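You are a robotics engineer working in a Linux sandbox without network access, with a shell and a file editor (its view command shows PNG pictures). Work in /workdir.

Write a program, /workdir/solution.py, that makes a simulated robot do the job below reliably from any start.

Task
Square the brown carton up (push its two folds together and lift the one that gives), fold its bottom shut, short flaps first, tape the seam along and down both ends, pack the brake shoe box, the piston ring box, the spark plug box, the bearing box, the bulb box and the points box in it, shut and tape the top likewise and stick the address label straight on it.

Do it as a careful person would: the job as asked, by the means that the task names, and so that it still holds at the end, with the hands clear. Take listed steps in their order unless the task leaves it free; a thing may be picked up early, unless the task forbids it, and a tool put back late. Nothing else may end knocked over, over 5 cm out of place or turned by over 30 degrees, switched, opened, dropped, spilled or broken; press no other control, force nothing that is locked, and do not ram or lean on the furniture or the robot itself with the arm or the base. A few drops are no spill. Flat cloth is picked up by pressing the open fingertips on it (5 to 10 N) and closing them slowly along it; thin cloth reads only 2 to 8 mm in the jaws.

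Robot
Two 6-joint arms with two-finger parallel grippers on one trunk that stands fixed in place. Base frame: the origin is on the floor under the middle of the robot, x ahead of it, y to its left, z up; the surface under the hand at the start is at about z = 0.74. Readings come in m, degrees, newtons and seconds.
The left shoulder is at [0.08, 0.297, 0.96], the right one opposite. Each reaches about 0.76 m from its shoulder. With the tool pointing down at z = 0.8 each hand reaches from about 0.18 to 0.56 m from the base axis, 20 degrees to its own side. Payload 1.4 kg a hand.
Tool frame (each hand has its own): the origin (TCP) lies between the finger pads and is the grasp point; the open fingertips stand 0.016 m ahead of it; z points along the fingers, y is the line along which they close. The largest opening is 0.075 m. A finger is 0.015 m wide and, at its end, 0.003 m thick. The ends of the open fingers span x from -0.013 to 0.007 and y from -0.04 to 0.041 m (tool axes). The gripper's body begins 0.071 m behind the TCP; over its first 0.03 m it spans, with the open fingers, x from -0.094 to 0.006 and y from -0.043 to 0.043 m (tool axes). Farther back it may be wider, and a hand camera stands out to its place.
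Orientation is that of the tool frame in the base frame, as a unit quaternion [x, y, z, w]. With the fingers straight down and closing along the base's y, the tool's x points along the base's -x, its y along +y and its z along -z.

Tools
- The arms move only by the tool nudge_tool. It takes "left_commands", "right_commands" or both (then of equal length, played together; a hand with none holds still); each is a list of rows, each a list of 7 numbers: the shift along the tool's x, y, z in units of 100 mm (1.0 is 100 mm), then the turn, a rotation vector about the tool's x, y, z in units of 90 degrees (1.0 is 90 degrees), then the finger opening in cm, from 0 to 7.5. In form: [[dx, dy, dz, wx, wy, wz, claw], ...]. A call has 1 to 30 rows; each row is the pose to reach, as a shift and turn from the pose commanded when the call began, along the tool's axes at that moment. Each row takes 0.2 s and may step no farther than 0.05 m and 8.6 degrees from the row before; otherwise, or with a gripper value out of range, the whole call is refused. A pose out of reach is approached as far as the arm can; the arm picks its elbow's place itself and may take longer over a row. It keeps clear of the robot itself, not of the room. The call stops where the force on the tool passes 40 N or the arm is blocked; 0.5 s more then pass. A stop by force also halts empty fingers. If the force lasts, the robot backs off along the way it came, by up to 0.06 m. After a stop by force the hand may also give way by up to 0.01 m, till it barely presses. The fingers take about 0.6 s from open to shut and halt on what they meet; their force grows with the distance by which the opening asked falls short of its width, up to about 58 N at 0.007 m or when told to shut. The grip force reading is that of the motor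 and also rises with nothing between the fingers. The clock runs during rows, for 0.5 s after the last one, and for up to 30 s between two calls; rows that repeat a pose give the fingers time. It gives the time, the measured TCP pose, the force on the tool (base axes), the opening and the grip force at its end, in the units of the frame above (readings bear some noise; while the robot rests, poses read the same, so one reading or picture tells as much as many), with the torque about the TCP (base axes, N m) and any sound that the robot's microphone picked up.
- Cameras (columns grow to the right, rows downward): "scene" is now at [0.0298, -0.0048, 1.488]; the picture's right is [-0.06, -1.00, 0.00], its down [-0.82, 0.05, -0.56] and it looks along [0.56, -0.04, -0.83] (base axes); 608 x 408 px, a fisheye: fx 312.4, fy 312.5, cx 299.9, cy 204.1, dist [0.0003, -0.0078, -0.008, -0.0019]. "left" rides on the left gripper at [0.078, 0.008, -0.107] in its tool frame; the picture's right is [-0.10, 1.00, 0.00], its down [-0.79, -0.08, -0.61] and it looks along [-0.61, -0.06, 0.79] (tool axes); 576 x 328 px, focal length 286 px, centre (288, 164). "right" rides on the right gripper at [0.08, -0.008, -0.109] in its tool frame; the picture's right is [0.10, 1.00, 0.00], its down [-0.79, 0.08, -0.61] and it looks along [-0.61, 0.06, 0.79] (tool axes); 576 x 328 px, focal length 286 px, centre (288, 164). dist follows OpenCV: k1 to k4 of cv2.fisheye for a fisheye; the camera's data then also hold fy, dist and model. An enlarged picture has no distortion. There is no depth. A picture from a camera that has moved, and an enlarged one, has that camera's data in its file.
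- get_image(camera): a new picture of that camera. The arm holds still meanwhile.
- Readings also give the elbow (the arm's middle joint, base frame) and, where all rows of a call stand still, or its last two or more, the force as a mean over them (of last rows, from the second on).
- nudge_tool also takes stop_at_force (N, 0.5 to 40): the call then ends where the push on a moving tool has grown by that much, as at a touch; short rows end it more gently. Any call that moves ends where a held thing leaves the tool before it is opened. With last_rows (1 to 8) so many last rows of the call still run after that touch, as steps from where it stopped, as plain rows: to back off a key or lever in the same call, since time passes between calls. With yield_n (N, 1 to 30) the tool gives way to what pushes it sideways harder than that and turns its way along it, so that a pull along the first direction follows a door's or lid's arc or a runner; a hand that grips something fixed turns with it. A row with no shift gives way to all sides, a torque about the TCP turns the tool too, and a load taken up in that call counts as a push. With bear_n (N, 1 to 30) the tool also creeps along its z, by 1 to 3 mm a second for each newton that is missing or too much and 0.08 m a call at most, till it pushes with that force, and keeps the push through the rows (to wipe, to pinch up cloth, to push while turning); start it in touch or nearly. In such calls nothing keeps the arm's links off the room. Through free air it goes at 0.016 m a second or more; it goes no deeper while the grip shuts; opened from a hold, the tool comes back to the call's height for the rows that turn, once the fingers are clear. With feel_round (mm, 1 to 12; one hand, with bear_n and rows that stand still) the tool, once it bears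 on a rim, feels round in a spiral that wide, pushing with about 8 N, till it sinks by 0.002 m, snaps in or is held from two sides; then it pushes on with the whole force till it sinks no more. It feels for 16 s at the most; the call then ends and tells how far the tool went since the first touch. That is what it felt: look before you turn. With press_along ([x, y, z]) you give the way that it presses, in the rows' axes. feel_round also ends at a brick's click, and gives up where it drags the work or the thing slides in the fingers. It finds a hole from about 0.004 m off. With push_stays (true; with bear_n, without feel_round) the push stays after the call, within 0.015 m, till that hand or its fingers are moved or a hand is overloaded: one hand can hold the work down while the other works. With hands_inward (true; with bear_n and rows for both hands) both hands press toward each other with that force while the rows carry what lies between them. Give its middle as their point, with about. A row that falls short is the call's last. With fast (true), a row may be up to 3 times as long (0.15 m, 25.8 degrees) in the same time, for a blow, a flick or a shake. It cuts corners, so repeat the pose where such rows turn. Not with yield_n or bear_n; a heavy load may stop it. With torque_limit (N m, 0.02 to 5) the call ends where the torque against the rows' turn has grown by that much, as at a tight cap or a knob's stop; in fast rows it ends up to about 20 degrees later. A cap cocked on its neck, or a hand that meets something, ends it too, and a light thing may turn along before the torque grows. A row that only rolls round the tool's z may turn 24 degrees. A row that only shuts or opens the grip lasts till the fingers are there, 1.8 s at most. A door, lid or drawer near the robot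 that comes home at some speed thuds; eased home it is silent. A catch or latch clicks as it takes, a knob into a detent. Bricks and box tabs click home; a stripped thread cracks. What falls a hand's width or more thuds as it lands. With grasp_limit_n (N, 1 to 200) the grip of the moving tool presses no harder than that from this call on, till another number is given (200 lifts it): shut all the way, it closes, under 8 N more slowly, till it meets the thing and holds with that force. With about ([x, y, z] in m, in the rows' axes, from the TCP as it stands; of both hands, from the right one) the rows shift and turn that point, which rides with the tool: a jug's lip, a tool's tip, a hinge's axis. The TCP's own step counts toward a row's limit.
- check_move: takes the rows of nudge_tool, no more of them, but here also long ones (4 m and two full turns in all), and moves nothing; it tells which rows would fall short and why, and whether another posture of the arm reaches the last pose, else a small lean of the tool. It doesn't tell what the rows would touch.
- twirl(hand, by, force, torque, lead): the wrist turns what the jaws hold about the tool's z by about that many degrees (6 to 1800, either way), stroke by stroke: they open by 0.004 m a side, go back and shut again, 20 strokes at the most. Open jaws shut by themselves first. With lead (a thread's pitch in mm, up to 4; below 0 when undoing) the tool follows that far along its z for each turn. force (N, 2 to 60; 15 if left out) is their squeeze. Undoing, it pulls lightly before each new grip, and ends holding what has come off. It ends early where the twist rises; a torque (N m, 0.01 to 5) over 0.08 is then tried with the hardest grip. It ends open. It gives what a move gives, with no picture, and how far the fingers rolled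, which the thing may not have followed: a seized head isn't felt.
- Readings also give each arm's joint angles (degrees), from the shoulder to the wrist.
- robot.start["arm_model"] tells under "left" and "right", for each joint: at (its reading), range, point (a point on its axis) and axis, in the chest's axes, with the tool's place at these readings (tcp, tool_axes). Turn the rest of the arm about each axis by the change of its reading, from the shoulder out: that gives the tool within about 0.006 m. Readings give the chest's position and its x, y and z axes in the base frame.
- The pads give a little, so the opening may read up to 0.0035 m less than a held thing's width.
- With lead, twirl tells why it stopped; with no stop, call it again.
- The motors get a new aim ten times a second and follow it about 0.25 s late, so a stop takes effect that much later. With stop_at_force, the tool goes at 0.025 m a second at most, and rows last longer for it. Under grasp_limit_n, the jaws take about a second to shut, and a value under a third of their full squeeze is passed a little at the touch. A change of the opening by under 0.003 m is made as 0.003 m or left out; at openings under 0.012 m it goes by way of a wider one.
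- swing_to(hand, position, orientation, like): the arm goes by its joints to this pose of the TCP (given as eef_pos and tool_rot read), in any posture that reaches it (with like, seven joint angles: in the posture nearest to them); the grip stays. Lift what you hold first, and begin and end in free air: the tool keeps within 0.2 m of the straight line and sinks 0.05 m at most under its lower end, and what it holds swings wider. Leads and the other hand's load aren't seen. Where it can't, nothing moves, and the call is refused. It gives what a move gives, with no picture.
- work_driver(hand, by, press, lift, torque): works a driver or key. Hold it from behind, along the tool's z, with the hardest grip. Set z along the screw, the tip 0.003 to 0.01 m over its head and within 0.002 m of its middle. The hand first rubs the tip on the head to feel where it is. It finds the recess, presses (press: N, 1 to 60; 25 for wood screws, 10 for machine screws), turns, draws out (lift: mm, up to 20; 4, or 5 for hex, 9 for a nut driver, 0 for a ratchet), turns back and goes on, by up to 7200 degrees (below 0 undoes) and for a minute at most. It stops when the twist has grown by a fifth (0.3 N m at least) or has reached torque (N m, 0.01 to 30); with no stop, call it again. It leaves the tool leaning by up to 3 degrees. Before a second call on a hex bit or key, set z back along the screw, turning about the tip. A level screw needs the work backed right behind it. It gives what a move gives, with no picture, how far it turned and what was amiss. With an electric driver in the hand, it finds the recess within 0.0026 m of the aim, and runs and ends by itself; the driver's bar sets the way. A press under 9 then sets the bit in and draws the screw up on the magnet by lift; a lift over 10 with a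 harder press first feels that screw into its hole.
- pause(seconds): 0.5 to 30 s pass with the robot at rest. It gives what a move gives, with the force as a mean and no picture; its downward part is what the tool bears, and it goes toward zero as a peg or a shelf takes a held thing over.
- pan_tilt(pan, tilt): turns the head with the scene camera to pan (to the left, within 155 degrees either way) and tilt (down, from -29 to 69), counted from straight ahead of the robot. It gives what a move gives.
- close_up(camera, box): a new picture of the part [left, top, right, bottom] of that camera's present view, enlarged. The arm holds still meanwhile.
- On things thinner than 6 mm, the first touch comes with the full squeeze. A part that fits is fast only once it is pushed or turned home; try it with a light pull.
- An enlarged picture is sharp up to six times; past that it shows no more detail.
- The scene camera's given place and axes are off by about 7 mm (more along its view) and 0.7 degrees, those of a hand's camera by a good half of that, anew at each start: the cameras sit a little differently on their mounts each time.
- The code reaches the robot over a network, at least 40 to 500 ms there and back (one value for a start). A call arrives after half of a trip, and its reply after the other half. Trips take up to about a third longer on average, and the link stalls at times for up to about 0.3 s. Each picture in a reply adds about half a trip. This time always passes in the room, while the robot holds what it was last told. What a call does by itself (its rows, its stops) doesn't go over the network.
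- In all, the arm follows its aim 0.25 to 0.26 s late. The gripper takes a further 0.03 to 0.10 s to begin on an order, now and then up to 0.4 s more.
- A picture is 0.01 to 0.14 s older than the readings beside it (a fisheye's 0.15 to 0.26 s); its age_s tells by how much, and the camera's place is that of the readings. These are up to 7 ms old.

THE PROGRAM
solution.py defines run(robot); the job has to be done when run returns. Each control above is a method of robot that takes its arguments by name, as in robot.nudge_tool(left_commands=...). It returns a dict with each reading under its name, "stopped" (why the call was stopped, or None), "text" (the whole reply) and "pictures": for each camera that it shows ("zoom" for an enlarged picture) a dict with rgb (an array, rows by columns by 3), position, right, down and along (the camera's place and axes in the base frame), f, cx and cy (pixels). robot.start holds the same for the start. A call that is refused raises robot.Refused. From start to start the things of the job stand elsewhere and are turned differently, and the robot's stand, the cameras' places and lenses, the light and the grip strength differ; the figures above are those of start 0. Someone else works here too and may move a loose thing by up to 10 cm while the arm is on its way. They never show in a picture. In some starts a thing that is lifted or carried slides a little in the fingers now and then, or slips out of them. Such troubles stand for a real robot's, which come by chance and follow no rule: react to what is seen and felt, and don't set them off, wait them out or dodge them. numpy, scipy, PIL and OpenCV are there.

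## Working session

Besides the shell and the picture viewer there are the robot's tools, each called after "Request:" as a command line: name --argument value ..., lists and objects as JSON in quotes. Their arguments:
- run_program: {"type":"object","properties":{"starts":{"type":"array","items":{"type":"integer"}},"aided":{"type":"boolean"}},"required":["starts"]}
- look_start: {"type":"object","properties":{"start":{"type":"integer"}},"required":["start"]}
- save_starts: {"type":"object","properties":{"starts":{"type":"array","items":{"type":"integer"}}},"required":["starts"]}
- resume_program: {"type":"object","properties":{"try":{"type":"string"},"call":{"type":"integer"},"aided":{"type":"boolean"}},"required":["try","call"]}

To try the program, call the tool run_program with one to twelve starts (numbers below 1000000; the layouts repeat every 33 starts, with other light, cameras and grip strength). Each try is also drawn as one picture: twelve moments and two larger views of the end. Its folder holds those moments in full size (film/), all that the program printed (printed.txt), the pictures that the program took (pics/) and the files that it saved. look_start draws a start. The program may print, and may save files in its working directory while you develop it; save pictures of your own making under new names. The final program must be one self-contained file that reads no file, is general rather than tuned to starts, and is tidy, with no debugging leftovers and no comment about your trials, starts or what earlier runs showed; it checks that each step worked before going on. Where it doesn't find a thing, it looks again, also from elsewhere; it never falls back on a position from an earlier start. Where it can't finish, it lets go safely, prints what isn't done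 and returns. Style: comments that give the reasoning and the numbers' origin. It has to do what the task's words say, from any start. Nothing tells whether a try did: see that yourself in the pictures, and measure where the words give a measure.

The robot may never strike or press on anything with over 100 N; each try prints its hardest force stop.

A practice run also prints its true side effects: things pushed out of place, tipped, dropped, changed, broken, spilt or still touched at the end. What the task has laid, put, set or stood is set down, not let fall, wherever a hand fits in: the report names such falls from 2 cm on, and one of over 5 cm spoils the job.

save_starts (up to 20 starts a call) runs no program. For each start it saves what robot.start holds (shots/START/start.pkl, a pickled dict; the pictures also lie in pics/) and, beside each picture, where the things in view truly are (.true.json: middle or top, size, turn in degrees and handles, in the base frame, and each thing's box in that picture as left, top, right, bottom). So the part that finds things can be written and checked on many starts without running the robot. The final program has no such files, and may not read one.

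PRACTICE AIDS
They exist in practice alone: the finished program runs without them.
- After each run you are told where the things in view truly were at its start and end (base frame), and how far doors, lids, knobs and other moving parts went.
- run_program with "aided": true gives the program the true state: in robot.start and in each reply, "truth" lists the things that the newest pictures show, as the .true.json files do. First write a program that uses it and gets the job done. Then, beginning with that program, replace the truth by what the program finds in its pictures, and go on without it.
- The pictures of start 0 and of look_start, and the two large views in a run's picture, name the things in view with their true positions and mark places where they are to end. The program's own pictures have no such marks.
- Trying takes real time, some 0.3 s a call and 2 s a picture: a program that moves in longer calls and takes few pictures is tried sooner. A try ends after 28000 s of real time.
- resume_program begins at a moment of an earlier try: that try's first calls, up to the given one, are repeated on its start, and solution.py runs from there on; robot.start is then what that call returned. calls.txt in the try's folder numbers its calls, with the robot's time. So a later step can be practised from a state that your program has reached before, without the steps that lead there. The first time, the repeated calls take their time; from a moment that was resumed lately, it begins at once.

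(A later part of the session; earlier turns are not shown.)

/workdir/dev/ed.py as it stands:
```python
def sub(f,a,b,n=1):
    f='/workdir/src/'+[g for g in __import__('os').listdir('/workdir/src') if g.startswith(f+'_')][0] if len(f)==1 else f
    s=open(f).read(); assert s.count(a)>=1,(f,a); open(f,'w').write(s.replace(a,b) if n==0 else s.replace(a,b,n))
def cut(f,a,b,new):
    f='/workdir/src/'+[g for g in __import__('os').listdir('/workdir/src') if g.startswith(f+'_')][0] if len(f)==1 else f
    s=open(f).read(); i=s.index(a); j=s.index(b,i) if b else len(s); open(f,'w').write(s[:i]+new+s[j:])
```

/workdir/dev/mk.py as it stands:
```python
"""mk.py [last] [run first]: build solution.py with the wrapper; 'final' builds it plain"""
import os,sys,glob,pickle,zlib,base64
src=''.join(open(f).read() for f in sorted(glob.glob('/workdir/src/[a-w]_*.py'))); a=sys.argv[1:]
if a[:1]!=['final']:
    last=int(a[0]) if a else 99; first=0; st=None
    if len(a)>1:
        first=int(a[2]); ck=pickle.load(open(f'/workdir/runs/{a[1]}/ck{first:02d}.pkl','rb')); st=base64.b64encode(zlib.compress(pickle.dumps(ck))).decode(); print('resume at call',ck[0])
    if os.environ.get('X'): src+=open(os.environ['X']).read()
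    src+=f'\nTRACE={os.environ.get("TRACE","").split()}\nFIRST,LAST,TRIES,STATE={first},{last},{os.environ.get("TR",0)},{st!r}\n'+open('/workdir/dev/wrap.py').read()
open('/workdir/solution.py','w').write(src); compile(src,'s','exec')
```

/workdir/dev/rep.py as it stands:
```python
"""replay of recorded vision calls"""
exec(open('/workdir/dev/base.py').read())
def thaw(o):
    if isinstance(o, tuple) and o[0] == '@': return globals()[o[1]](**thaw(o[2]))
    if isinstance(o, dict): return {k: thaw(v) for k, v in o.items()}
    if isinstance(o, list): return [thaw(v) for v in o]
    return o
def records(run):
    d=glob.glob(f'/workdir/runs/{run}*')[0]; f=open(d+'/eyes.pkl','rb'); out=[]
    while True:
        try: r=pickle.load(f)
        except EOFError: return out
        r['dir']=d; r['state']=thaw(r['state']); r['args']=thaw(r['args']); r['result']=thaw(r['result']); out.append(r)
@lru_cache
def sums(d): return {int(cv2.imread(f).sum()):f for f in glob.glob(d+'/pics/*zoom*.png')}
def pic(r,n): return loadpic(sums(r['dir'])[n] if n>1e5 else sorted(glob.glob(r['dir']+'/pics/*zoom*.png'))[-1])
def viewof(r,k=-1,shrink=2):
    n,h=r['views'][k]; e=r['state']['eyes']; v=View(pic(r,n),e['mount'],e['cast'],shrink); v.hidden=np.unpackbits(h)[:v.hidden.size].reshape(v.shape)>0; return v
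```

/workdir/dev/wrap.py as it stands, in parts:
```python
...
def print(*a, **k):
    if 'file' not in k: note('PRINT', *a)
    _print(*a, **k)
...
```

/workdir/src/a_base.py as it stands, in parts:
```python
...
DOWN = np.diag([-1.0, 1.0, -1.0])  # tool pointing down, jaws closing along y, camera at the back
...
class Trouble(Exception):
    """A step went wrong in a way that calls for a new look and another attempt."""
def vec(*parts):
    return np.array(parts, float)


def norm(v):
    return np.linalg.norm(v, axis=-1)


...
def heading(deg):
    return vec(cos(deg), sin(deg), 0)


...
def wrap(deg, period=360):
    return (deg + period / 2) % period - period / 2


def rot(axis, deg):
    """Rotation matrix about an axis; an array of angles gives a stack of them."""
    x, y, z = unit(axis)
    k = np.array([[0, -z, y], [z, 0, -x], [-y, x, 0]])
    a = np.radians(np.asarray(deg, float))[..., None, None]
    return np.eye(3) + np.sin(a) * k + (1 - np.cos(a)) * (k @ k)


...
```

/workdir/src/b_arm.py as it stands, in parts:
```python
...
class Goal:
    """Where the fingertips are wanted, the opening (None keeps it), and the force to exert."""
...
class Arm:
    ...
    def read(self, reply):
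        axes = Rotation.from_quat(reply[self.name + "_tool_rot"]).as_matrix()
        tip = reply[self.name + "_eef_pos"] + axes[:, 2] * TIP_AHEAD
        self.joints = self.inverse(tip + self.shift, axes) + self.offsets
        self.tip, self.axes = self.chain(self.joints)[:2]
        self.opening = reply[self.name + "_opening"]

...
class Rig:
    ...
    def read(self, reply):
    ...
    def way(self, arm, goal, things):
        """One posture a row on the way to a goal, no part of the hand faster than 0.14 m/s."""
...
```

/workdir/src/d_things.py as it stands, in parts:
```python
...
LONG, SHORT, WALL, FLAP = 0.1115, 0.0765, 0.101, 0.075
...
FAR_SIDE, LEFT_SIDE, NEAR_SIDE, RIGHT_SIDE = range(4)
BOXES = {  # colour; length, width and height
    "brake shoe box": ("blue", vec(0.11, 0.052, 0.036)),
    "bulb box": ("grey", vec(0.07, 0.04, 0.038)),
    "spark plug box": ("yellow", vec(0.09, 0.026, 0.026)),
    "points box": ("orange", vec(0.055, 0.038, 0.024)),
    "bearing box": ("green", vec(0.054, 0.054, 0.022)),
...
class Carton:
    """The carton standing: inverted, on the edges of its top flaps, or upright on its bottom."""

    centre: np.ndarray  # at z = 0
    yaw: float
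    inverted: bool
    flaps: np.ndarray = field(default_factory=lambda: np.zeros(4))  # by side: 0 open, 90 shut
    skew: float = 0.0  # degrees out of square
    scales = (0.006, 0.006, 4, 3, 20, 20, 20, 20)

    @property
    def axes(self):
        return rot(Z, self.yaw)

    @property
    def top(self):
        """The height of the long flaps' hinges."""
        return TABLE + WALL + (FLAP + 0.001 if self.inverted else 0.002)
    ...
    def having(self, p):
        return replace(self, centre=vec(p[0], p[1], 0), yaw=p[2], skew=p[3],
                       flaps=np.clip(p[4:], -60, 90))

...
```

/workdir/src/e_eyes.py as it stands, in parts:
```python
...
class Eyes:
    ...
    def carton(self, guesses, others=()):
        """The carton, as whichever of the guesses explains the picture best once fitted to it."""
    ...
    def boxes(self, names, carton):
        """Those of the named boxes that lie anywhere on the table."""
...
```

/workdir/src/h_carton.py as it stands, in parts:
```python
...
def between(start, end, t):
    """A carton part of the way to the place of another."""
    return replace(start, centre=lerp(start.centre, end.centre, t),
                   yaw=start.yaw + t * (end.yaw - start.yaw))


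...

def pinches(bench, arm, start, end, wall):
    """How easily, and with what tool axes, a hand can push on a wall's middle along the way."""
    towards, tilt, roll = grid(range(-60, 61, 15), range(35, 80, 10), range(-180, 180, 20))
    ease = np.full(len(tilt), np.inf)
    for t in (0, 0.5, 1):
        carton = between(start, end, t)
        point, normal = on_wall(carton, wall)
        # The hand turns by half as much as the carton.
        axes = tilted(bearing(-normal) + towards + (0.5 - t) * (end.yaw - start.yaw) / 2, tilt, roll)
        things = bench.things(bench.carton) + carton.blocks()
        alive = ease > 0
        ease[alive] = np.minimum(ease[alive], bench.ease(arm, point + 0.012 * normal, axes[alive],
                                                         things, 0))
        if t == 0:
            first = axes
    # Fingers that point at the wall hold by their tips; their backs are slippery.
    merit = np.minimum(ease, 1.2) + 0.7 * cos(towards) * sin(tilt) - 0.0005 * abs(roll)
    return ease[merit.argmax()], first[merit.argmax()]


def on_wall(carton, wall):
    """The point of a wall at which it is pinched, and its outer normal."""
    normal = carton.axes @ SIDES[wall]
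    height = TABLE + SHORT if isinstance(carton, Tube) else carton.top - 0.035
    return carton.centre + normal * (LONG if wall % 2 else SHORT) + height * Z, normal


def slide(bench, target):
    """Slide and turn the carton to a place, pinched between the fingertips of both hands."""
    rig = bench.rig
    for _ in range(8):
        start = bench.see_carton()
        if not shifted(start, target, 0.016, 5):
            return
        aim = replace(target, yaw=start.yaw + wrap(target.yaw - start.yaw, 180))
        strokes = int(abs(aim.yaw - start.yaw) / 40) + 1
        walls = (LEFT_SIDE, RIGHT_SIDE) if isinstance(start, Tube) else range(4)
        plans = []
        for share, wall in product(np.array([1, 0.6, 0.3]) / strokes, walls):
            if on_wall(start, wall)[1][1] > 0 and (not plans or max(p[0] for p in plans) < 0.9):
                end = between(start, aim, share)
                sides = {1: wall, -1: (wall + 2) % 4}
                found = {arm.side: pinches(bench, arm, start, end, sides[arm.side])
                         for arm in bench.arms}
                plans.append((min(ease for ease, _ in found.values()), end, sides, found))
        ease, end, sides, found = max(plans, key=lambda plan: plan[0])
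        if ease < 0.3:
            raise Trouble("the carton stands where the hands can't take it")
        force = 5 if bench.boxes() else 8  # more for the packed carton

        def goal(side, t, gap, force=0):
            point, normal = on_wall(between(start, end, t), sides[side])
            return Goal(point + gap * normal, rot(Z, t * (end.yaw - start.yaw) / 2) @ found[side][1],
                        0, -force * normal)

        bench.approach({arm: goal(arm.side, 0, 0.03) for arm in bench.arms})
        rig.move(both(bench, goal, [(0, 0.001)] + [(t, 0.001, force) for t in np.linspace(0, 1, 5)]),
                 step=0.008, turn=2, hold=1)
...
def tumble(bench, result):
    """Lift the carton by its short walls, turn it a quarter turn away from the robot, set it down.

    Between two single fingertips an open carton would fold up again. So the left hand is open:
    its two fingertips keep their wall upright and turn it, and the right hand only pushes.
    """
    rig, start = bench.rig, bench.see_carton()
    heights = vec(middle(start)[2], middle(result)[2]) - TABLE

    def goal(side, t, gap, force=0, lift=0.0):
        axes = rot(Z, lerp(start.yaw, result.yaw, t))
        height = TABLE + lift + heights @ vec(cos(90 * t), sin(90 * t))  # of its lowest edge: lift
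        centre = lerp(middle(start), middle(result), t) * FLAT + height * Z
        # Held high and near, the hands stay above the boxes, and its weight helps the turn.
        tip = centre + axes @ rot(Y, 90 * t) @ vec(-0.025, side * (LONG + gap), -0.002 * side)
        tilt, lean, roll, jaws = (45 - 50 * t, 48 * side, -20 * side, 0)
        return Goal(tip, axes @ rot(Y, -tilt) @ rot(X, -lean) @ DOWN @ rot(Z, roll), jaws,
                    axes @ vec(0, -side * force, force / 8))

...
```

View /workdir/runs/078_start0/film.png

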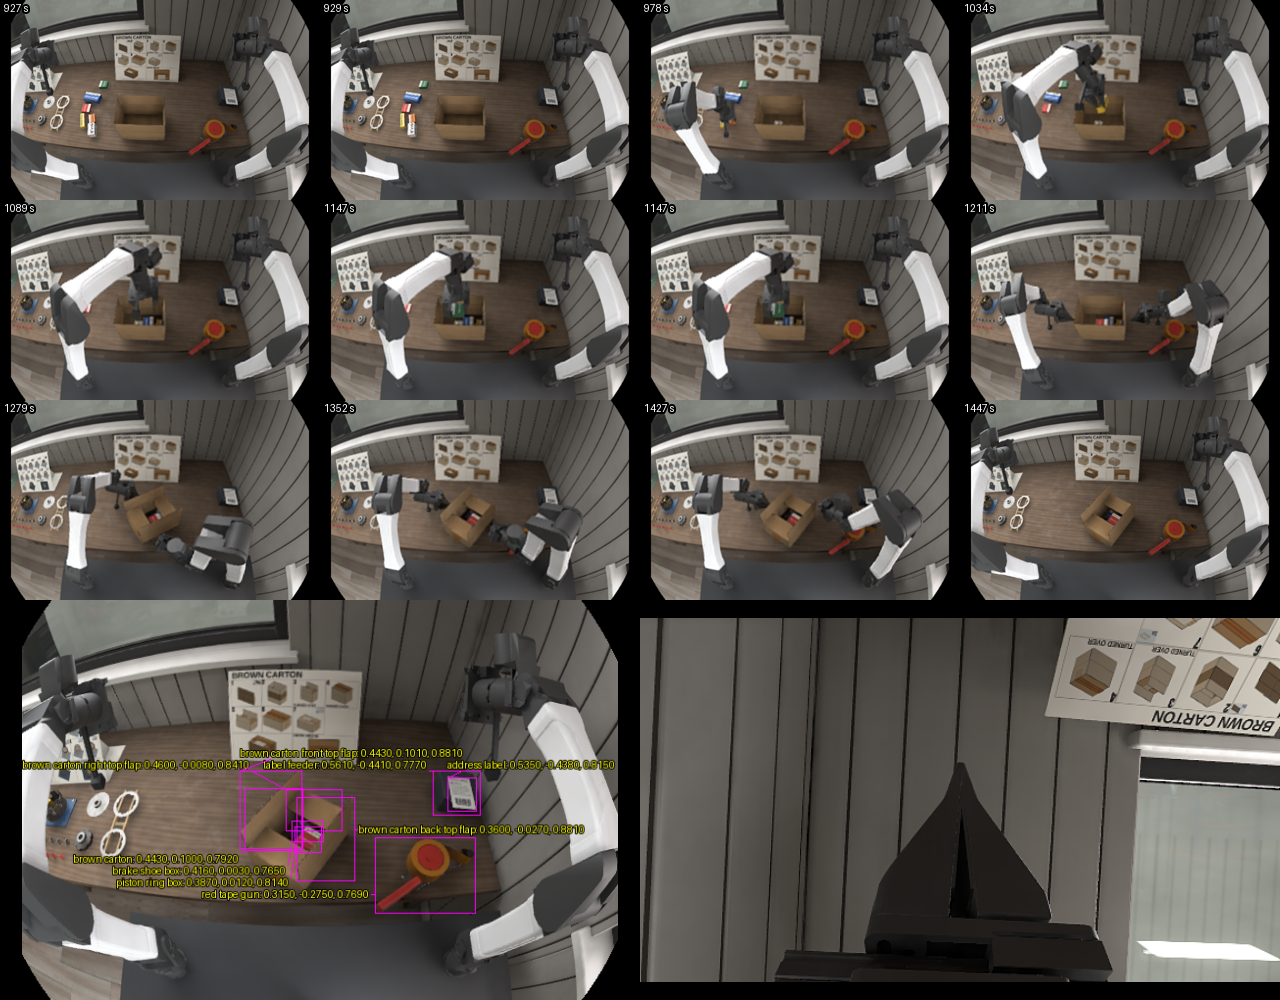

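```bash
cd /workdir; cat > dev/boxes.py <<'E'
exec(open('/workdir/dev/rep.py').read())
last=None
for r in records(sys.argv[1]):
    T=r['truth']
    if r['name']=='carton' and 'brown carton' in T:
        t=T['brown carton']; y=t['yaw']+90; c=vec(*t['centre'])-heading(y)*SHORT; R=rot(Z,y)
        s=' '.join('%s%s y%d t%d'%(k[:3],np.r_[((vec(*v['centre'])-c)@R)[:2]*1e3,v['foot_top_z'][0]*1e3-740,v['foot_top_z'][1]*1e3-740].round().astype(int),wrap(v['yaw']-y,180),v['tilt']) for k,v in sorted(T.items()) if k.endswith('box') and norm((vec(*v['centre'])-c)[:2])<0.13)
        if s!=last: print(r['n'],s)
        last=s
E
cd dev; python boxes.py 078 | head -14; cd ..; grep -v "^ *[0-9]* *[0-9.]*      " runs/078_start0/log.txt | sed 's/ rw=.*//; s/ [flrb]bf=[0-9]*//g' | cut -c1-150 | tail -n 62
```

```text
541 
553 bul[-16  23 197 247] y2 t9
560 bul[-25  19   4  46] y1 t6
575 bul[-25  19   4  46] y1 t6 poi[-19  12 204 244] y2 t15
582 bul[-25  19   4  46] y1 t6 poi[-33  73   7  31] y5 t0
599 bul[-25  19   4  46] y1 t6 poi[-33  73   7  31] y5 t0 spa[ -5 -23 193 258] y-7 t29
606 bul[-25  19   4  46] y1 t6 poi[-33  73   7  31] y5 t0 spa[-20 -85   7  33] y-8 t0
623 bra[ -6 -34 201 269] y-1 t16 bul[-25  19   4  46] y1 t6 poi[-33  73   7  31] y5 t0 spa[-20 -85   7  33] y-8 t0
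630 bra[-19 -35   4  46] y0 t7 bul[-25  19   4  46] y1 t6 poi[-33  73   7  31] y5 t0 spa[-19 -85   7  33] y-8 t0
668 bea[-22  -4 194 218] y0 t1 bra[-19 -35   4  46] y0 t7 bul[-25  19   4  46] y1 t6 poi[-33  73   7  31] y5 t0 spa[-19 -85   7  33] y-8 t0
675 bea[-28  -5  42  67] y0 t2 bra[-19 -35   4  46] y0 t7 bul[-25  19   4  46] y2 t6 poi[-33  73   7  31] y5 t0 spa[-19 -85   7  33] y-8 t0
689 bea[-28  -5  42  67] y0 t2 bra[-19 -35   4  46] y0 t7 bul[-25  19   4  46] y2 t6 pis[-21  -5 196 216] y1 t2 poi[-33  73   7  31] y5 t0 spa[-19 -85   7  33] y-8 t0
696 bea[-28  -5  42  67] y0 t2 bra[-19 -35   3  46] y0 t7 bul[-25  19   4  46] y1 t6 pis[-27  -5  64  85] y0 t2 poi[-33  73   7  31] y5 t0 spa[-19 -85   7  33] y-8 t0
703 bea[-28  -5  42  67] y1 t2 bra[-18 -35   3  46] y1 t7 bul[-26  19   4  46] y2 t7 pis[-28  -5  64  85] y1 t2 poi[-33  73   7  31] y6 t0 spa[-19 -85   7  33] y-8 t0
583 1004.9 > take_box spark plug box
587 1009.2 spark plug box None
589 1013.4 spark plug box [0.401 0.438 0.753] y16 err [-6.  1.  0.] 0
599 1035.0 carton Carton [ 0.383  0.077 -1.25   2.812 -1.25   0.     0.     1.25 ] T[0.541 0.079 0.792] y-1 t90
605 1050.2 > slide
606 1050.2 carton Carton [ 0.383  0.077 -1.25   2.812 -1.25   0.     0.     1.25 ] T[0.541 0.079 0.792] y-1 t90
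607 1050.2 brake shoe box [0.563 0.41  0.758] y-101 err [-7. -0.  0.] 0
607 1050.2 > pack_box brake shoe box
607 1050.2 > take_box brake shoe box
609 1054.7 brake shoe box [0.564 0.41  0.758] y-101 err [-6. -0.  0.] 0
623 1077.4 carton Carton [ 0.383  0.077 -1.25   2.812 -1.25   0.     0.     1.25 ] T[0.541 0.079 0.792] y-1 t90
629 1093.0 > slide
630 1093.0 carton Carton [ 0.383  0.077 -1.25   2.812 -1.25   0.     0.     1.25 ] T[0.541 0.079 0.792] y-1 t90
631 1093.0 bearing box [0.676 0.359 0.751] y-2 err [-7. -1.  0.] 1
631 1093.0 > shift_box bearing box
632 1093.0 bearing box [0.676 0.359 0.751] y-2 err [-7. -1.  0.] 1
632 1093.0 > carry_box bearing box
632 1093.0 > take_box bearing box
634 1098.6 bearing box [0.676 0.359 0.751] y-3 err [-7. -1.  0.] 0
654 1128.6 bearing box [0.419 0.379 0.751] y13 err [-6.  1.  0.] 0
654 1128.6 > slide
655 1128.6 carton Carton [ 0.383  0.077 -1.25   2.812 -1.25   0.     0.     1.25 ] T[0.541 0.079 0.792] y-1 t90
656 1128.6 bearing box [0.419 0.378 0.751] y13 err [-6.  0.  0.] 0
656 1128.6 > pack_box bearing box
656 1128.6 > take_box bearing box
658 1133.3 bearing box [0.419 0.378 0.751] y14 err [-6.  0.  0.] 1
668 1149.5 carton Carton [ 0.383  0.077 -1.25   2.625 -1.25   0.     0.     1.25 ] T[0.541 0.079 0.792] y-1 t90
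674 1165.5 > slide
675 1165.5 carton Carton [ 0.383  0.077 -1.25   2.812 -1.25   0.     0.     1.25 ] T[0.541 0.079 0.792] y-1 t90
676 1165.5 piston ring box [0.489 0.438 0.749] y0 err [-7.  1.  0.] 0
676 1165.5 > pack_box piston ring box
676 1165.5 > take_box piston ring box
678 1170.1 piston ring box [0.489 0.438 0.749] y-1 err [-7.  1.  0.] -1
689 1189.5 carton Carton [ 0.382  0.078 -1.5    2.812 -1.25   0.     0.     0.   ] T[0.541 0.079 0.792] y-1 t90
695 1204.4 ===== 10 folding the short top flaps real 352
695 1204.4 > fold_short_flaps
695 1204.4 > slide
696 1204.4 carton Carton [ 0.383  0.077 -1.25   2.812 -1.25   0.     0.     1.25 ] T[0.541 0.079 0.792] y-1 t90
699 1211.7 carton Carton [ 0.383  0.077 -1.25   2.812 -1.25   0.     0.     1.25 ] T[0.541 0.079 0.792] y-1 t90
703 1224.6 carton Carton [ 0.409  0.033  7.     2.25  -1.25   0.     0.     1.25 ] T[0.566 0.056 0.792] y7 t90
709 1233.5 carton Carton [ 0.409  0.032  7.     2.25  -1.25  -1.25   1.25   1.25 ] T[0.566 0.056 0.792] y7 t90
714 1251.7 carton Carton [ 0.408  0.034  7.     2.625 -2.5   90.     1.25  90.   ] T[0.566 0.057 0.792] y7 t90 ltf=90 rtf=88
714 1251.7 ===== 11 folding the long top flaps real 422
714 1251.7 > slide
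715 1251.7 carton Carton [ 0.408  0.034  7.     2.625 -2.5   90.     2.5   90.   ] T[0.566 0.057 0.792] y7 t90 ltf=90 rtf=88
718 1258.9 carton Carton [ 0.408  0.034  7.     3.188 -2.5   90.     2.5   90.   ] T[0.566 0.057 0.792] y7 t90 ltf=90 rtf=88
722 1271.2 carton Carton [ 0.403  0.023 28.5    3.    -2.5   90.     1.25  90.   ] T[0.542 0.1   0.792] y29 t90 ltf=90 rtf=88
728 1283.2 carton Carton [ 0.403  0.023 28.     3.188 -2.5   90.     1.25  90.   ] T[0.542 0.1   0.792] y29 t90 ltf=90 rtf=88
732 1296.1 carton Carton [ 0.393  0.035 52.     2.438 -2.5   90.     1.25  90.   ] T[0.49  0.159 0.792] y52 t90 ltf=90 rtf=88
736 1307.1 carton Carton [ 0.393  0.035 52.     2.438 -2.5   90.     1.25  90.   ] T[0.49  0.159 0.792] y52 t90 ltf=90 rtf=88
740 1319.3 carton Carton [ 0.392  0.036 52.75   2.25  -2.5   88.75   1.25  90.   ] T[0.487 0.161 0.792] y53 t90 ltf=90 rtf=88
744 1328.8 carton Carton [ 0.392  0.036 52.5    3.188 -2.5   88.75   1.25  90.   ] T[0.487 0.161 0.792] y53 t90 ltf=90 rtf=88
749 1344.0 carton Carton [ 0.394  0.037 53.5    3.    -2.5   88.75   1.25  90.   ] T[0.489 0.163 0.792] y53 t90 ltf=90 rtf=88
756 1357.1 carton Carton [ 0.395  0.037 53.5    2.438 -2.5   88.75   1.25  90.   ] T[0.489 0.163 0.792] y53 t90 ltf=90 rtf=88
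760 1369.0 carton Carton [ 0.395  0.036 53.5    2.812 -2.5   88.75   2.5   90.   ] T[0.49  0.162 0.792] y53 t90 ltf=90 rtf=88
767 1381.8 carton Carton [ 0.395  0.036 53.5    2.25  -2.5   88.75   2.5   90.   ] T[0.49  0.162 0.792] y53 t90 ltf=90 rtf=88
771 1395.3 carton Carton [ 0.395  0.036 53.25   2.812 -1.25  88.75   2.5   90.   ] T[0.49  0.162 0.792] y53 t90 ltf=90 rtf=88
778 1407.6 carton Carton [ 0.396  0.036 53.     3.562 -1.25  88.75   2.5   90.   ] T[0.49  0.162 0.792] y53 t90 ltf=90 rtf=88
782 1419.4 carton Carton [ 0.396  0.036 53.     2.812 -1.25  88.75   2.5   90.   ] T[0.491 0.161 0.792] y53 t90 ltf=90 rtf=88
789 1433.8 carton Carton [ 0.396  0.036 53.     3.562 -1.25  88.75   2.5   90.   ] T[0.491 0.161 0.792] y53 t90 ltf=90 rtf=88
792 1446.5 PRINT Stopped: the carton does not go to its place. Not done: folding the long top flaps, taping the top, sticking on the label, putting th
792 1446.5 END real 673
```

```bash
cd /workdir; sed -n '/===== 10/,$p' runs/078_start0/log.txt | sed 's/ rw=.*//; s/ [flrb][bt]f=[0-9]*//g; s/ o0.[0-9]//g' | cut -c1-190 | head -62
```

```text
695 1204.4 ===== 10 folding the short top flaps real 352
695 1204.4 > fold_short_flaps
695 1204.4 > slide
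696 1204.4 carton Carton [ 0.383  0.077 -1.25   2.812 -1.25   0.     0.     1.25 ] T[0.541 0.079 0.792] y-1 t90
698 1211.7      l [0.387 0.22  0.808] e[1 1 0] r1 r [ 0.38  -0.064  0.808] e[1 0 0] r1 | T[0.541 0.079 0.792] y-1 t90
699 1211.7 carton Carton [ 0.383  0.077 -1.25   2.812 -1.25   0.     0.     1.25 ] T[0.541 0.079 0.792] y-1 t90
700 1216.8      l [0.399 0.148 0.803] e[ 9  8 -5] r2 F8 r [ 0.418 -0.08   0.809] e[-11   1   1] r2 F8 | T[0.567 0.049 0.792] y4 t90
701 1219.2      l [0.378 0.17  0.81 ] e[-6 -4  2] r1 r [ 0.437 -0.109  0.809] e[2 5 1] r0 | T[0.566 0.056 0.792] y7 t90
703 1224.6 carton Carton [ 0.409  0.033  7.     2.25  -1.25   0.     0.     1.25 ] T[0.566 0.056 0.792] y7 t90
705 1230.5      l [0.374 0.17  0.887] e[ 0  1 -2] r1 r [ 0.409 -0.109  0.89 ] e[ 1 -1  0] r1 | T[0.566 0.056 0.792] y7 t90
706 1231.5      l [0.374 0.169 0.887] e[ 0  0 -3] r1 r [ 0.408 -0.108  0.888] e[ 0  0 -2] r1 | T[0.566 0.056 0.792] y7 t90
707 1232.5      l [0.374 0.169 0.887] e[ 0  0 -3] r1 r [ 0.408 -0.108  0.888] e[ 0  0 -2] r1 | T[0.566 0.056 0.792] y7 t90
708 1233.5      l [0.373 0.169 0.888] e[-1  0 -2] r1 r [ 0.408 -0.108  0.888] e[ 0  0 -2] r1 | T[0.566 0.056 0.792] y7 t90
709 1233.5 carton Carton [ 0.409  0.032  7.     2.25  -1.25  -1.25   1.25   1.25 ] T[0.566 0.056 0.792] y7 t90
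710 1239.4      l [0.377 0.118 0.791] e[-4  6  3] r1 F5 r [ 0.4   -0.053  0.795] e[-1 -1  7] r0 F5 | T[0.566 0.057 0.792] y7 t90
712 1248.0      l [0.37  0.16  0.919] e[-5 -3 -4] r1 r [ 0.402 -0.099  0.914] e[-6  3 -9] r1 | T[0.566 0.057 0.792] y7 t90
714 1251.7 carton Carton [ 0.408  0.034  7.     2.625 -2.5   90.     1.25  90.   ] T[0.566 0.057 0.792] y7 t90
714 1251.7 ===== 11 folding the long top flaps real 422
714 1251.7 > slide
715 1251.7 carton Carton [ 0.408  0.034  7.     2.625 -2.5   90.     2.5   90.   ] T[0.566 0.057 0.792] y7 t90
717 1258.9      l [0.391 0.176 0.808] e[0 1 0] r1 r [ 0.427 -0.106  0.809] e[1 0 1] r1 | T[0.566 0.057 0.792] y7 t90
718 1258.9 carton Carton [ 0.408  0.034  7.     3.188 -2.5   90.     2.5   90.   ] T[0.566 0.057 0.792] y7 t90
719 1263.1      l [0.354 0.128 0.811] e[11  5  3] r3 F8 r [ 0.476 -0.066  0.806] e[ 1 -8 -2] r1 F8 | T[0.547 0.098 0.792] y27 t90
720 1265.5      l [0.316 0.142 0.805] e[-6 -8 -3] r1 r [ 0.494 -0.08   0.809] e[-2  5  1] r0 | T[0.542 0.1   0.792] y29 t90
722 1271.2 carton Carton [ 0.403  0.023 28.5    3.    -2.5   90.     1.25  90.   ] T[0.542 0.1   0.792] y29 t90
724 1280.3      l [0.501 0.074 0.81 ] e[4 0 2] r1 r [ 0.31  -0.029  0.809] e[1 0 1] r0 | T[0.542 0.1   0.792] y29 t90
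725 1281.3      l [0.497 0.074 0.806] e[ 0  1 -2] r1 r [ 0.31  -0.027  0.809] e[0 1 1] r0 | T[0.542 0.1   0.792] y29 t90
726 1282.3      l [0.496 0.074 0.804] e[-1  1 -4] r1 r [ 0.31  -0.028  0.807] e[ 0  0 -1] r0 | T[0.542 0.1   0.792] y29 t90
727 1283.2      l [0.495 0.073 0.804] e[-2  0 -4] r1 r [ 0.31  -0.028  0.807] e[ 0  0 -1] r0 | T[0.542 0.1   0.792] y29 t90
728 1283.2 carton Carton [ 0.403  0.023 28.     3.188 -2.5   90.     1.25  90.   ] T[0.542 0.1   0.792] y29 t90
729 1288.3      l [0.447 0.099 0.802] e[ 5 -2 -6] r2 F8 r [ 0.357 -0.035  0.798] e[-22   6 -10] r4 F8 | T[0.502 0.153 0.792] y47 t90
730 1290.7      l [0.448 0.128 0.807] e[-7 -4 -1] r1 r [ 0.369 -0.074  0.807] e[ 5 -2 -1] r1 | T[0.49  0.159 0.792] y52 t90
732 1296.1 carton Carton [ 0.393  0.035 52.     2.438 -2.5   90.     1.25  90.   ] T[0.49  0.159 0.792] y52 t90
735 1307.1      l [0.457 0.119 0.807] e[-1  0 -1] r1 r [ 0.327 -0.049  0.808] e[0 0 0] r0 | T[0.49  0.159 0.792] y52 t90
736 1307.1 carton Carton [ 0.393  0.035 52.     2.438 -2.5   90.     1.25  90.   ] T[0.49  0.159 0.792] y52 t90
737 1311.4      l [0.445 0.1   0.802] e[ 3 -1 -6] r1 F8 r [ 0.359 -0.036  0.803] e[-19   5  -5] r3 F8 | T[0.495 0.158 0.793] y51 t90
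738 1313.8      l [0.451 0.13  0.81 ] e[-5 -2  2] r1 r [ 0.367 -0.074  0.805] e[ 3 -2 -3] r1 | T[0.487 0.161 0.792] y53 t90
740 1319.3 carton Carton [ 0.392  0.036 52.75   2.25  -2.5   88.75   1.25  90.   ] T[0.487 0.161 0.792] y53 t90
743 1328.8      l [0.458 0.121 0.808] e[1 0 0] r1 r [ 0.327 -0.049  0.809] e[0 0 1] r0 | T[0.487 0.161 0.792] y53 t90
744 1328.8 carton Carton [ 0.392  0.036 52.5    3.188 -2.5   88.75   1.25  90.   ] T[0.487 0.161 0.792] y53 t90
745 1333.1      l [0.445 0.101 0.801] e[ 3  1 -7] r2 F8 r [ 0.361 -0.035  0.802] e[-17   6  -6] r4 F8 | T[0.496 0.159 0.792] y51 t90
746 1335.6      l [0.45 0.13 0.81] e[-5 -2  2] r1 r [ 0.37  -0.072  0.805] e[ 6 -1 -3] r1 | T[0.489 0.162 0.792] y53 t90
749 1344.0 carton Carton [ 0.394  0.037 53.5    3.    -2.5   88.75   1.25  90.   ] T[0.489 0.163 0.792] y53 t90
752 1354.1      l [0.457 0.123 0.806] e[ 0  1 -2] r1 r [ 0.33  -0.049  0.808] e[-1 -1  0] r1 | T[0.489 0.163 0.792] y53 t90
753 1355.1      l [0.457 0.123 0.806] e[ 0  1 -2] r1 r [ 0.331 -0.049  0.808] e[0 0 0] r1 | T[0.489 0.163 0.792] y53 t90
754 1356.1      l [0.455 0.123 0.805] e[-2  0 -3] r1 r [ 0.331 -0.049  0.808] e[0 0 0] r1 | T[0.489 0.163 0.792] y53 t90
755 1357.1      l [0.455 0.123 0.805] e[-2  0 -3] r1 r [ 0.33  -0.049  0.807] e[ 0  0 -1] r0 | T[0.489 0.163 0.792] y53 t90
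756 1357.1 carton Carton [ 0.395  0.037 53.5    2.438 -2.5   88.75   1.25  90.   ] T[0.489 0.163 0.792] y53 t90
757 1361.3      l [0.442 0.101 0.805] e[ 0  0 -3] r1 F8 r [ 0.362 -0.038  0.798] e[-17   3 -10] r3 F8 | T[0.49  0.161 0.792] y53 t90
758 1363.7      l [0.453 0.128 0.814] e[-2 -4  6] r1 r [ 0.37  -0.074  0.806] e[ 5 -2 -2] r1 | T[0.49  0.161 0.792] y53 t90
760 1369.0 carton Carton [ 0.395  0.036 53.5    2.812 -2.5   88.75   2.5   90.   ] T[0.49  0.162 0.792] y53 t90
763 1378.8      l [0.459 0.123 0.806] e[ 1  1 -2] r1 r [ 0.329 -0.05   0.805] e[-3  0 -3] r0 | T[0.49  0.162 0.792] y53 t90
764 1379.8      l [0.458 0.122 0.805] e[-1  0 -3] r1 r [ 0.33  -0.05   0.805] e[-2  0 -3] r0 | T[0.49  0.162 0.792] y53 t90
765 1380.8      l [0.457 0.122 0.805] e[-1  0 -3] r1 r [ 0.331 -0.05   0.806] e[-1  0 -2] r0 | T[0.49  0.162 0.792] y53 t90
766 1381.8      l [0.457 0.122 0.805] e[-1  0 -3] r1 r [ 0.331 -0.049  0.808] e[-1  0  0] r0 | T[0.49  0.162 0.792] y53 t90
767 1381.8 carton Carton [ 0.395  0.036 53.5    2.25  -2.5   88.75   2.5   90.   ] T[0.49  0.162 0.792] y53 t90
768 1386.1      l [0.442 0.102 0.804] e[ 0  1 -4] r1 F8 r [ 0.363 -0.038  0.802] e[-15   3  -6] r3 F8 | T[0.49  0.161 0.792] y53 t90
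769 1388.5      l [0.454 0.128 0.813] e[-2 -4  5] r1 r [ 0.371 -0.072  0.809] e[7 0 1] r1 | T[0.49  0.162 0.792] y53 t90
771 1395.3 carton Carton [ 0.395  0.036 53.25   2.812 -1.25  88.75   2.5   90.   ] T[0.49  0.162 0.792] y53 t90
774 1404.7      l [0.46  0.122 0.807] e[ 1  1 -1] r1 r [ 0.33  -0.05   0.806] e[-2 -1 -2] r0 | T[0.49  0.162 0.792] y53 t90
775 1405.7      l [0.459 0.122 0.805] e[ 0  0 -3] r1 r [ 0.331 -0.049  0.807] e[ 0  0 -1] r0 | T[0.49  0.162 0.792] y53 t90
776 1406.7      l [0.457 0.121 0.804] e[-2  0 -4] r1 r [ 0.331 -0.049  0.807] e[ 0  0 -1] r0 | T[0.49  0.162 0.792] y53 t90
```

```bash
cd /workdir/src; cat i_tape.py j_label.py k_run.py
```

```text
# ------------------------------------------------------------------------------------------- tape

GUN_TILTS, TAPING_TILT = np.arange(0, 41, 5), 15  # of the fingers on the handle


def gun_grasps(gun, reverse, tilts):
    """Fingertip points and tool axes on the handle, from above.

    The gun lies pointing away from the robot, and can only be taken with the hand's body towards
    the roller. To tape, the wrist needs the reverse grasp; so the gun is parked crosswise, where
    both are in reach, and taken anew. With the body over the roll, the hand has to keep back.
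    """
    axes = rot(Y, -np.asarray(tilts, float)) @ DOWN @ rot(Z, 180 * reverse)
    along = [-0.046 if reverse else np.interp(tilt, (0, 25), (-0.066, -0.048)) for tilt in tilts]
    return gun.origin + grid(along, [-0.016], [-0.021]).T @ gun.axes.T, gun.axes @ axes


def gun_ease(bench, gun, reverse, things):
    tilts = [TAPING_TILT] if reverse else GUN_TILTS
    return bench.ease_from_above(bench.right, *gun_grasps(gun, reverse, tilts), things, 0.06)


def parking_room(bench, gun, things):
    """How far a lying gun keeps from the things, the turning carton and the table's edge."""
    spheres = gun.points()
    return min(min(thing.gap(spheres).min() for thing in things),
               (norm(spheres[:, :2] - bench.spot[:2]) - spheres[:, 3]).min() - 0.14,
               gun.centre[0] - bench.eyes.edge - 0.04)


def parking_place(bench):
    """A place for the gun, out of the carton's way, where both grasps are in reach."""
    things = bench.things(bench.items[GUN], bench.carton)
    here, options = gun_ease(bench, bench.items[GUN], False, things), []
    for x, y, yaw in grid(np.arange(bench.eyes.edge + 0.02, bench.eyes.edge + 0.22, 0.015),
                          np.arange(-0.4, -0.12, 0.015), range(-110, -39, 5)).T:
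        gun = Gun(vec(x, y, Gun.HEIGHT), rot(Z, yaw))
        if (room := parking_room(bench, gun, things)) > 0:
            ease = min(np.minimum(here, gun_ease(bench, gun, False, things)).max(),
                       gun_ease(bench, gun, True, things)[0])
            options.append((min(ease, 1.3) + min(room / 0.03, 1.3) + min(ease, room / 0.02, 1), gun))
    if not options:
        raise Trouble("there is no room to park the tape gun")
    return max(options, key=lambda option: option[0])[1]


def take_gun(bench, reverse, tilt):
    arm, gun = bench.right, bench.items[GUN]
    (tip,), (axes,) = gun_grasps(gun, reverse, [tilt])
    bench.descend(arm, GUN, Goal(tip, axes, 0.06))
    gripped = (gun.at(Gun.GRIP) - arm.tip) @ axes * (1, 0, 1)  # the jaws centre the handle
    held = Gun(gripped - axes.T @ gun.axes @ Gun.GRIP, axes.T @ gun.axes)
    bench.lift(arm, Load(GUN, held, gun, Gun.HANDLE, Gun.WEIGHT, held.at(Gun.ROLLER)), 200)


def move_gun(bench, place):
    """Carry the gun to a place, with the hand's body over the roll."""
    gun = bench.items[GUN]
    ease = np.minimum(*(gun_ease(bench, at, False, bench.things(gun)) for at in (gun, place)))
    take_gun(bench, False, GUN_TILTS[np.argmax(np.minimum(ease, 1) - 0.005 * abs(GUN_TILTS - 20))])
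    bench.gun_home = bench.gun_home or gun
    bench.put_down(bench.right, place)
    bench.rest()
    if shifted(place, bench.see(GUN), 0.025, 12, 360):
        raise Trouble("the tape gun is not where it was put")


def lay_tape(bench):
    """Run the tape up the far end wall, along the seam and down the near one, and cut it."""
    rig, left, right = bench.rig, bench.left, bench.right
    carton = bench.see_carton()
    across, ahead = carton.axes[:, 0], carton.axes[:, 1]
    reach = Gun.ROLLER_RADIUS + CARD / 2  # from the fold lines to the roller's axle

    def gun_goal(along, above, lean):
        """The gun stands on its roller, with the handle leaning forwards."""
        axes = carton.axes @ rot(X, -lean) @ np.column_stack([-Z, -Y, -X])
        return right.holding(Gun(carton.at(0, along, above) - axes @ Gun.ROLLER, axes))

    def roll(along, above, lean, forward=0, down=0, step=0.006, hold=0):
        """Move the roller, pushing so; gives where along and how far above the top it has got."""
        free = [across] + [ahead] * (not forward) + [Z] * (not down)
        right.trim = sum(direction * (direction @ right.trim) for direction in free)
        goal = replace(gun_goal(along, above, lean), push=forward * ahead - down * Z)
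        rig.move({right: goal}, step=step, turn=3, hold=hold)
        right.correct(free, gain=0.5)
        return ((right.contact() - carton.at(0, 0, 0)) @ carton.axes)[1:]

    def straddle(along, above, jaws, force=0):
        return Goal(carton.at(0, along, 0.003 + above), carton.axes @ tilted(-90, 42, 0), jaws,
                    -force * Z)

    def steady(out, above, force=0):
        axes = rot(Z, carton.yaw - SEAM_YAW) @ tilted(-85, 49, -118)
        return Goal(carton.at(0.052 + out, 0.03, 0.003 + above), axes, 0, -force * Z)

    bench.go({right: gun_goal(-LONG - 0.07, -0.03, 0)})
    rig.settle(right)
    bench.check_hold(right)
    held = bench.eyes.seek("the tape gun", bench.eyes.held_gun, right, right.load.thing)
    right.load = replace(right.load, thing=held, contact=held.at(Gun.ROLLER))
    # The open left hand straddles the seam and presses both long flaps shut.
    bench.approach({left: straddle(0.06, 0.08, WIDE)})
    rig.move({left: [straddle(0.06, 0.05, WIDE), straddle(0.06, 0, WIDE, 10)]}, step=0.008, hold=2)
    rig.move({left: straddle(0.06, 0, 0.035, 13)}, hold=5)
    carton = bench.carton = replace(carton, flaps=np.full(4, 90.0))

    rig.heard.clear()
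    roll(-LONG - 0.035, -0.05, 0, step=0.015, hold=1)
    roll(-LONG - reach - 0.004, -0.05, 0)
    wall = roll(-LONG - reach, -0.05, 0, forward=5, hold=3)[0]
    along, above = roll(wall, -0.015, 0, forward=4)
    for height in np.arange(-0.011, 0.035, 0.004):  # up in small steps until the wall gives out
        if along < wall + 0.005:
            along, above = roll(wall, height, 0, forward=3)
    along = roll(max(along, wall + 0.012), above, 0, forward=1, down=2.5)[0]
    for along in (max(along, wall + 0.025), -0.07, -0.035, 0):
        top = roll(along, above, np.interp(along, (-0.1, 0), (0, 5)), down=4)[1]
    # The tape now holds the flaps; the left hand moves aside and holds the carton instead.
    rig.move({left: [straddle(0.06, 0, 0.035), straddle(0.11, 0.04, 0.035)]}, step=0.012)
    rig.move({left: straddle(0.11, 0.04, 0).moved(0.08 * across)})
    bench.go({left: steady(0.02, 0.04)})
    rig.move({left: [steady(0, 0), steady(0, 0, 16)]}, step=0.008)
    # The handle leans ever farther forwards, so that the roller can reach down the near wall.
    for along in np.arange(0.015, 0.091, 0.015):
        top = above = roll(along, top, 5 + 450 * along, down=4.5)[1]
    # The tape parts if the roller skips more than 2 cm, so it feels its way over the corner.
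    for aim in np.arange(0.096, 0.15, 0.005):
        if above > top - 0.01:
            along, above = roll(aim, top, 48, down=3)
    for _ in range(3):  # until its axle is below the edge; or else it would roll up again
        if above > top - 0.018:
            above = roll(along, top - 0.022, 48, hold=1)[1]
    wall = roll(along, min(above, top - 0.022), 48, forward=-4.5, hold=1)[0]
    for depth in np.arange(0.036, 0.081, 0.011):
        roll(wall, top - depth, 48, forward=-5, step=0.004)
    whole = "snap" not in rig.heard
    # Drawn away from the wall by 0.1, the tape is cut.
    for away in np.arange(0.004, 0.13, 0.02):
        roll(wall + away, -0.06 + 0.3 * away, 48 - 300 * away)
    rig.move({left: [steady(0, 0.005), steady(0.06, 0.05)]}, step=0.012)
    roll(LONG + 0.1, 0.06, 10, step=0.02)
    bench.rest(left)
    # The tape rips off the roll audibly, about once in 0.025; the whole strip is 0.34 long.
    if not whole or rig.heard.count("rip") < 10:
        raise Trouble("the tape has not been laid in one piece")


def tape(bench):
    slide(bench, replace(bench.carton, centre=bench.spot, yaw=SEAM_YAW))
    gun = bench.see(GUN)
    if not bench.gun_home or gun_ease(bench, gun, True, bench.things(gun))[0] < 0.3:
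        move_gun(bench, parking_place(bench))
    take_gun(bench, True, TAPING_TILT)
    lay_tape(bench)
    bench.put_down(bench.right, bench.right.load.source)
    bench.rest()
    if bench.see_carton().flaps[::2].min() < 70:
        raise Trouble("the tape does not hold the flaps")


def return_gun(bench):
    if shifted(bench.gun_home, bench.see(GUN), 0.025, 12, 360):
        move_gun(bench, bench.gun_home)


# ------------------------------------------------------------------------------------------ label

LABEL_INSET = 0.04  # from the label's middle to the fingertips, on its free end


def label_axes(yaw, swing):
    """Jaws above and below a level label, the fingers dipping by 30 degrees and swung aside."""
    return rot(Z, yaw) @ rot(Y, 30) @ rot(Z, swing) @ frame(X, Z)


def take_label(bench):
    """Pinch the end that overhangs the feeder and draw the label off. Gives the hand's swing."""
    rig, arm, eyes = bench.rig, bench.right, bench.eyes
    label = bench.label = eyes.seek("the label", eyes.label, bench.label.centre, LABEL_HEIGHT)
    inwards = label.axes[:, 0]
    tip = label.centre - LABEL_INSET * inwards
    things = bench.things(bench.feeder)
    swings = np.arange(-45, 11, 5.0)
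    axes = label_axes(yaw_of(label), swings)
    ease = np.min([bench.ease(arm, tip + by, axes, things, 0.03) for by in
                   (0, -0.05 * inwards, 0.12 * Z - 0.1 * inwards)], 0)
    best = np.argmax(np.minimum(ease, 2) - 0.02 * abs(swings))
    grasp = Goal(tip, axes[best], 0.022)
    bench.go({arm: grasp.moved(0.06 * Z - 0.05 * inwards, jaws=0.03)})
    rig.move({arm: grasp.moved(-0.045 * inwards, jaws=0.03)}, step=0.015)
    rig.settle(arm)
    rig.move({arm: grasp}, step=0.008, hold=1)
    arm.correct()
    rig.move({arm: grasp}, hold=1)
    rig.grip(arm, 0, 20)
    rig.move({arm: arm.aim.moved(0.12 * Z - 0.1 * inwards)}, step=0.008)
    hanging = Block(0.035 * Z, np.eye(3), vec(0.04, 0.025, 0.055))
    arm.load = Load(LABEL, hanging)
    return swings[best]


def stick_label(bench):
    """Lay the label on the top, its long side along the seam, and press it on."""
    rig, left, right = bench.rig, bench.left, bench.right
    slide(bench, replace(bench.carton, centre=bench.spot, yaw=LABEL_YAW))
    swing = take_label(bench)
    bench.rest(right)
    carton = bench.see_carton()

    def place(ahead, above):
        return carton.at(-0.028, -ahead, above)

    def lay(ahead, above, jaws=0):
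        return Goal(place(ahead, above), label_axes(carton.yaw - 90, swing), jaws)

    def press(ahead, above, force=0):
        return Goal(place(ahead, above), tilted(-45, 45, -60), 0, -force * Z)

    bench.approach({right: lay(-0.025, 0.095)})
    # The free end droops and touches first; the hand comes down along the arc of the paper.
    rig.move({right: [lay(-0.025, 0.07), lay(-0.035, 0.05), lay(-0.045, 0.025), lay(-0.05, 0.01)]},
             step=0.008, hold=1)
    right.load = None
    bench.go({left: press(0.035, 0.05)})
    rig.move({left: [press(0.035, 0.003), press(0.035, 0.003, 5)]}, step=0.01, hold=2)
    rig.grip(right, 0.01)
    rig.move({right: lay(-0.085, 0.014, 0.01)}, step=0.005)
    rig.move({right: lay(-0.15, 0.05, 0.01)}, step=0.012)
    bench.rest(right)
    # Wiping would drag the label along, so it is pressed on spot by spot.
    rig.move({left: [press(0.035, 0.003), press(0.035, 0.02)]}, step=0.01)
    for ahead in (0, -0.04):
        rig.move({left: [press(ahead, 0.02), press(ahead, 0.003), press(ahead, 0.003, 6)]},
                 step=0.01, hold=2)
        rig.move({left: [press(ahead, 0.003), press(ahead, 0.02)]}, step=0.01)
    rig.move({left: left.aim.moved(0.04 * Z)})
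    bench.rest()
    label = bench.eyes.seek("the label", bench.eyes.label, place(0, 0), carton.top + CARD)
    if abs(wrap(yaw_of(label) - bench.see_carton().yaw, 90)) > 8:
        print("The label is not straight.")


# -------------------------------------------------------------------------------------------- job

STEPS = (
    ("looking over the table", get_ready),
    ("making room", make_room),
    ("squaring the carton", square),
    ("standing it on its top", stand_on_top),
    ("folding the short bottom flaps", fold_short_flaps),
    ("folding the long bottom flaps", fold_long_flaps),
    ("taping the bottom", tape),
    ("laying the carton down", lay_down),
    ("standing it upright", stand_upright),
    ("packing the boxes", pack),
    ("folding the short top flaps", fold_short_flaps),
    ("folding the long top flaps", fold_long_flaps),
    ("taping the top", tape),
    ("sticking on the label", stick_label),
    ("putting the tape gun back", return_gun),
)


def run(robot):
    bench = Bench(robot)
    for number, (_, step) in enumerate(STEPS):
        try:
            bench.attempt(step)
        except Trouble as trouble:
            print(f"Stopped: {trouble}. Not done:", ", ".join(what for what, _ in STEPS[number:]))
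            return
    print("Done.")
```

```bash
cd /workdir/dev; cat > /tmp/e.py <<'E'
exec(open('/workdir/dev/ed.py').read())
sub('h', "def pinches(bench, arm, start, end, wall):\n    \"\"\"How easily, and with what tool axes, a hand can push on a wall's middle along the way.\"\"\"",
 "def pinches(bench, arm, start, end, wall, aside):\n    \"\"\"How easily, and with what tool axes, a hand can push on a wall all along the way.\"\"\"")
sub('h', "point, normal = on_wall(carton, wall)\n", "point, normal = on_wall(carton, wall, aside)\n")
sub('h', '''def on_wall(carton, wall):
    """The point of a wall at which it is pinched, and its outer normal."""''', '''def on_wall(carton, wall, aside=0.0):
    """The point at which a wall is pinched, so far anticlockwise of its middle, and its normal."""''')
sub('h', """    return carton.centre + normal * (LONG if wall % 2 else SHORT) + height * Z, normal""",
"""    point = carton.centre + normal * (LONG if wall % 2 else SHORT) + height * Z
    return point + aside * np.cross(Z, normal), normal""")
sub('h', """        walls = (LEFT_SIDE, RIGHT_SIDE) if isinstance(start, Tube) else range(4)
""", """        # Packed, it takes 0.4 N m to turn, more than the fingertips' friction gives. So they
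        # then push off the walls' middles, as a couple.
        packed = 1 - len(bench.boxes()) / len(BOXES)
        aside = 0.05 * np.sign(aim.yaw - start.yaw) * (packed > 0.5 and abs(aim.yaw - start.yaw) > 5)
        force = 4.5 * packed if aside else 5 + 3 * packed
        walls = (LEFT_SIDE, RIGHT_SIDE) if isinstance(start, Tube) else range(4)
""")
sub('h', "pinches(bench, arm, start, end, sides[arm.side])", "pinches(bench, arm, start, end, sides[arm.side], aside)")
sub('h', "        force = 5 if bench.boxes() else 8  # more for the packed carton\n", "")
sub('h', "on_wall(between(start, end, t), sides[side])", "on_wall(between(start, end, t), sides[side], aside)")
sub('h', '''    """Lift the carton by its short walls, turn it a quarter turn away from the robot, set it down.

    Between two single fingertips an open carton would fold up again. So the left hand is open:
    its two fingertips keep their wall upright and turn it, and the right hand only pushes.
    """''', '''    """Lift the carton between the fingertips of both hands, by its short walls, turn it a quarter
    turn away from the robot and set it down. A squeeze of over 4 N would fold an open one up."""''')
sub('h', '''        tilt, lean, roll, jaws = (45 - 50 * t, 48 * side, -20 * side, 0)
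        return Goal(tip, axes @ rot(Y, -tilt) @ rot(X, -lean) @ DOWN @ rot(Z, roll), jaws,
                    axes @ vec(0, -side * force, force / 8))''', '''        hand = rot(Y, 50 * t - 45) @ rot(X, -48 * side) @ DOWN @ rot(Z, -20 * side)
        return Goal(tip, axes @ hand, 0, axes @ vec(0, -side * force, force / 8))''')
sub('d', '''    skew: float = 0.0  # degrees out of square
''', '''    skew: float = 0.0  # degrees out of square
    taped: bool = False  # its upper end is shut for good
''')
sub('d', "                       flaps=np.clip(p[4:], -60, 90))", "                       flaps=self.flaps if self.taped else np.clip(p[4:], -60, 90))")
sub('i', '''        raise Trouble("the tape does not hold the flaps")
''', '''        raise Trouble("the tape does not hold the flaps")
    bench.carton = replace(bench.carton, flaps=np.full(4, 90.0), taped=True)
''')
E
python /tmp/e.py; TR=1 python mk.py 15 078_start0 11
```

```text
resume at call 714
```

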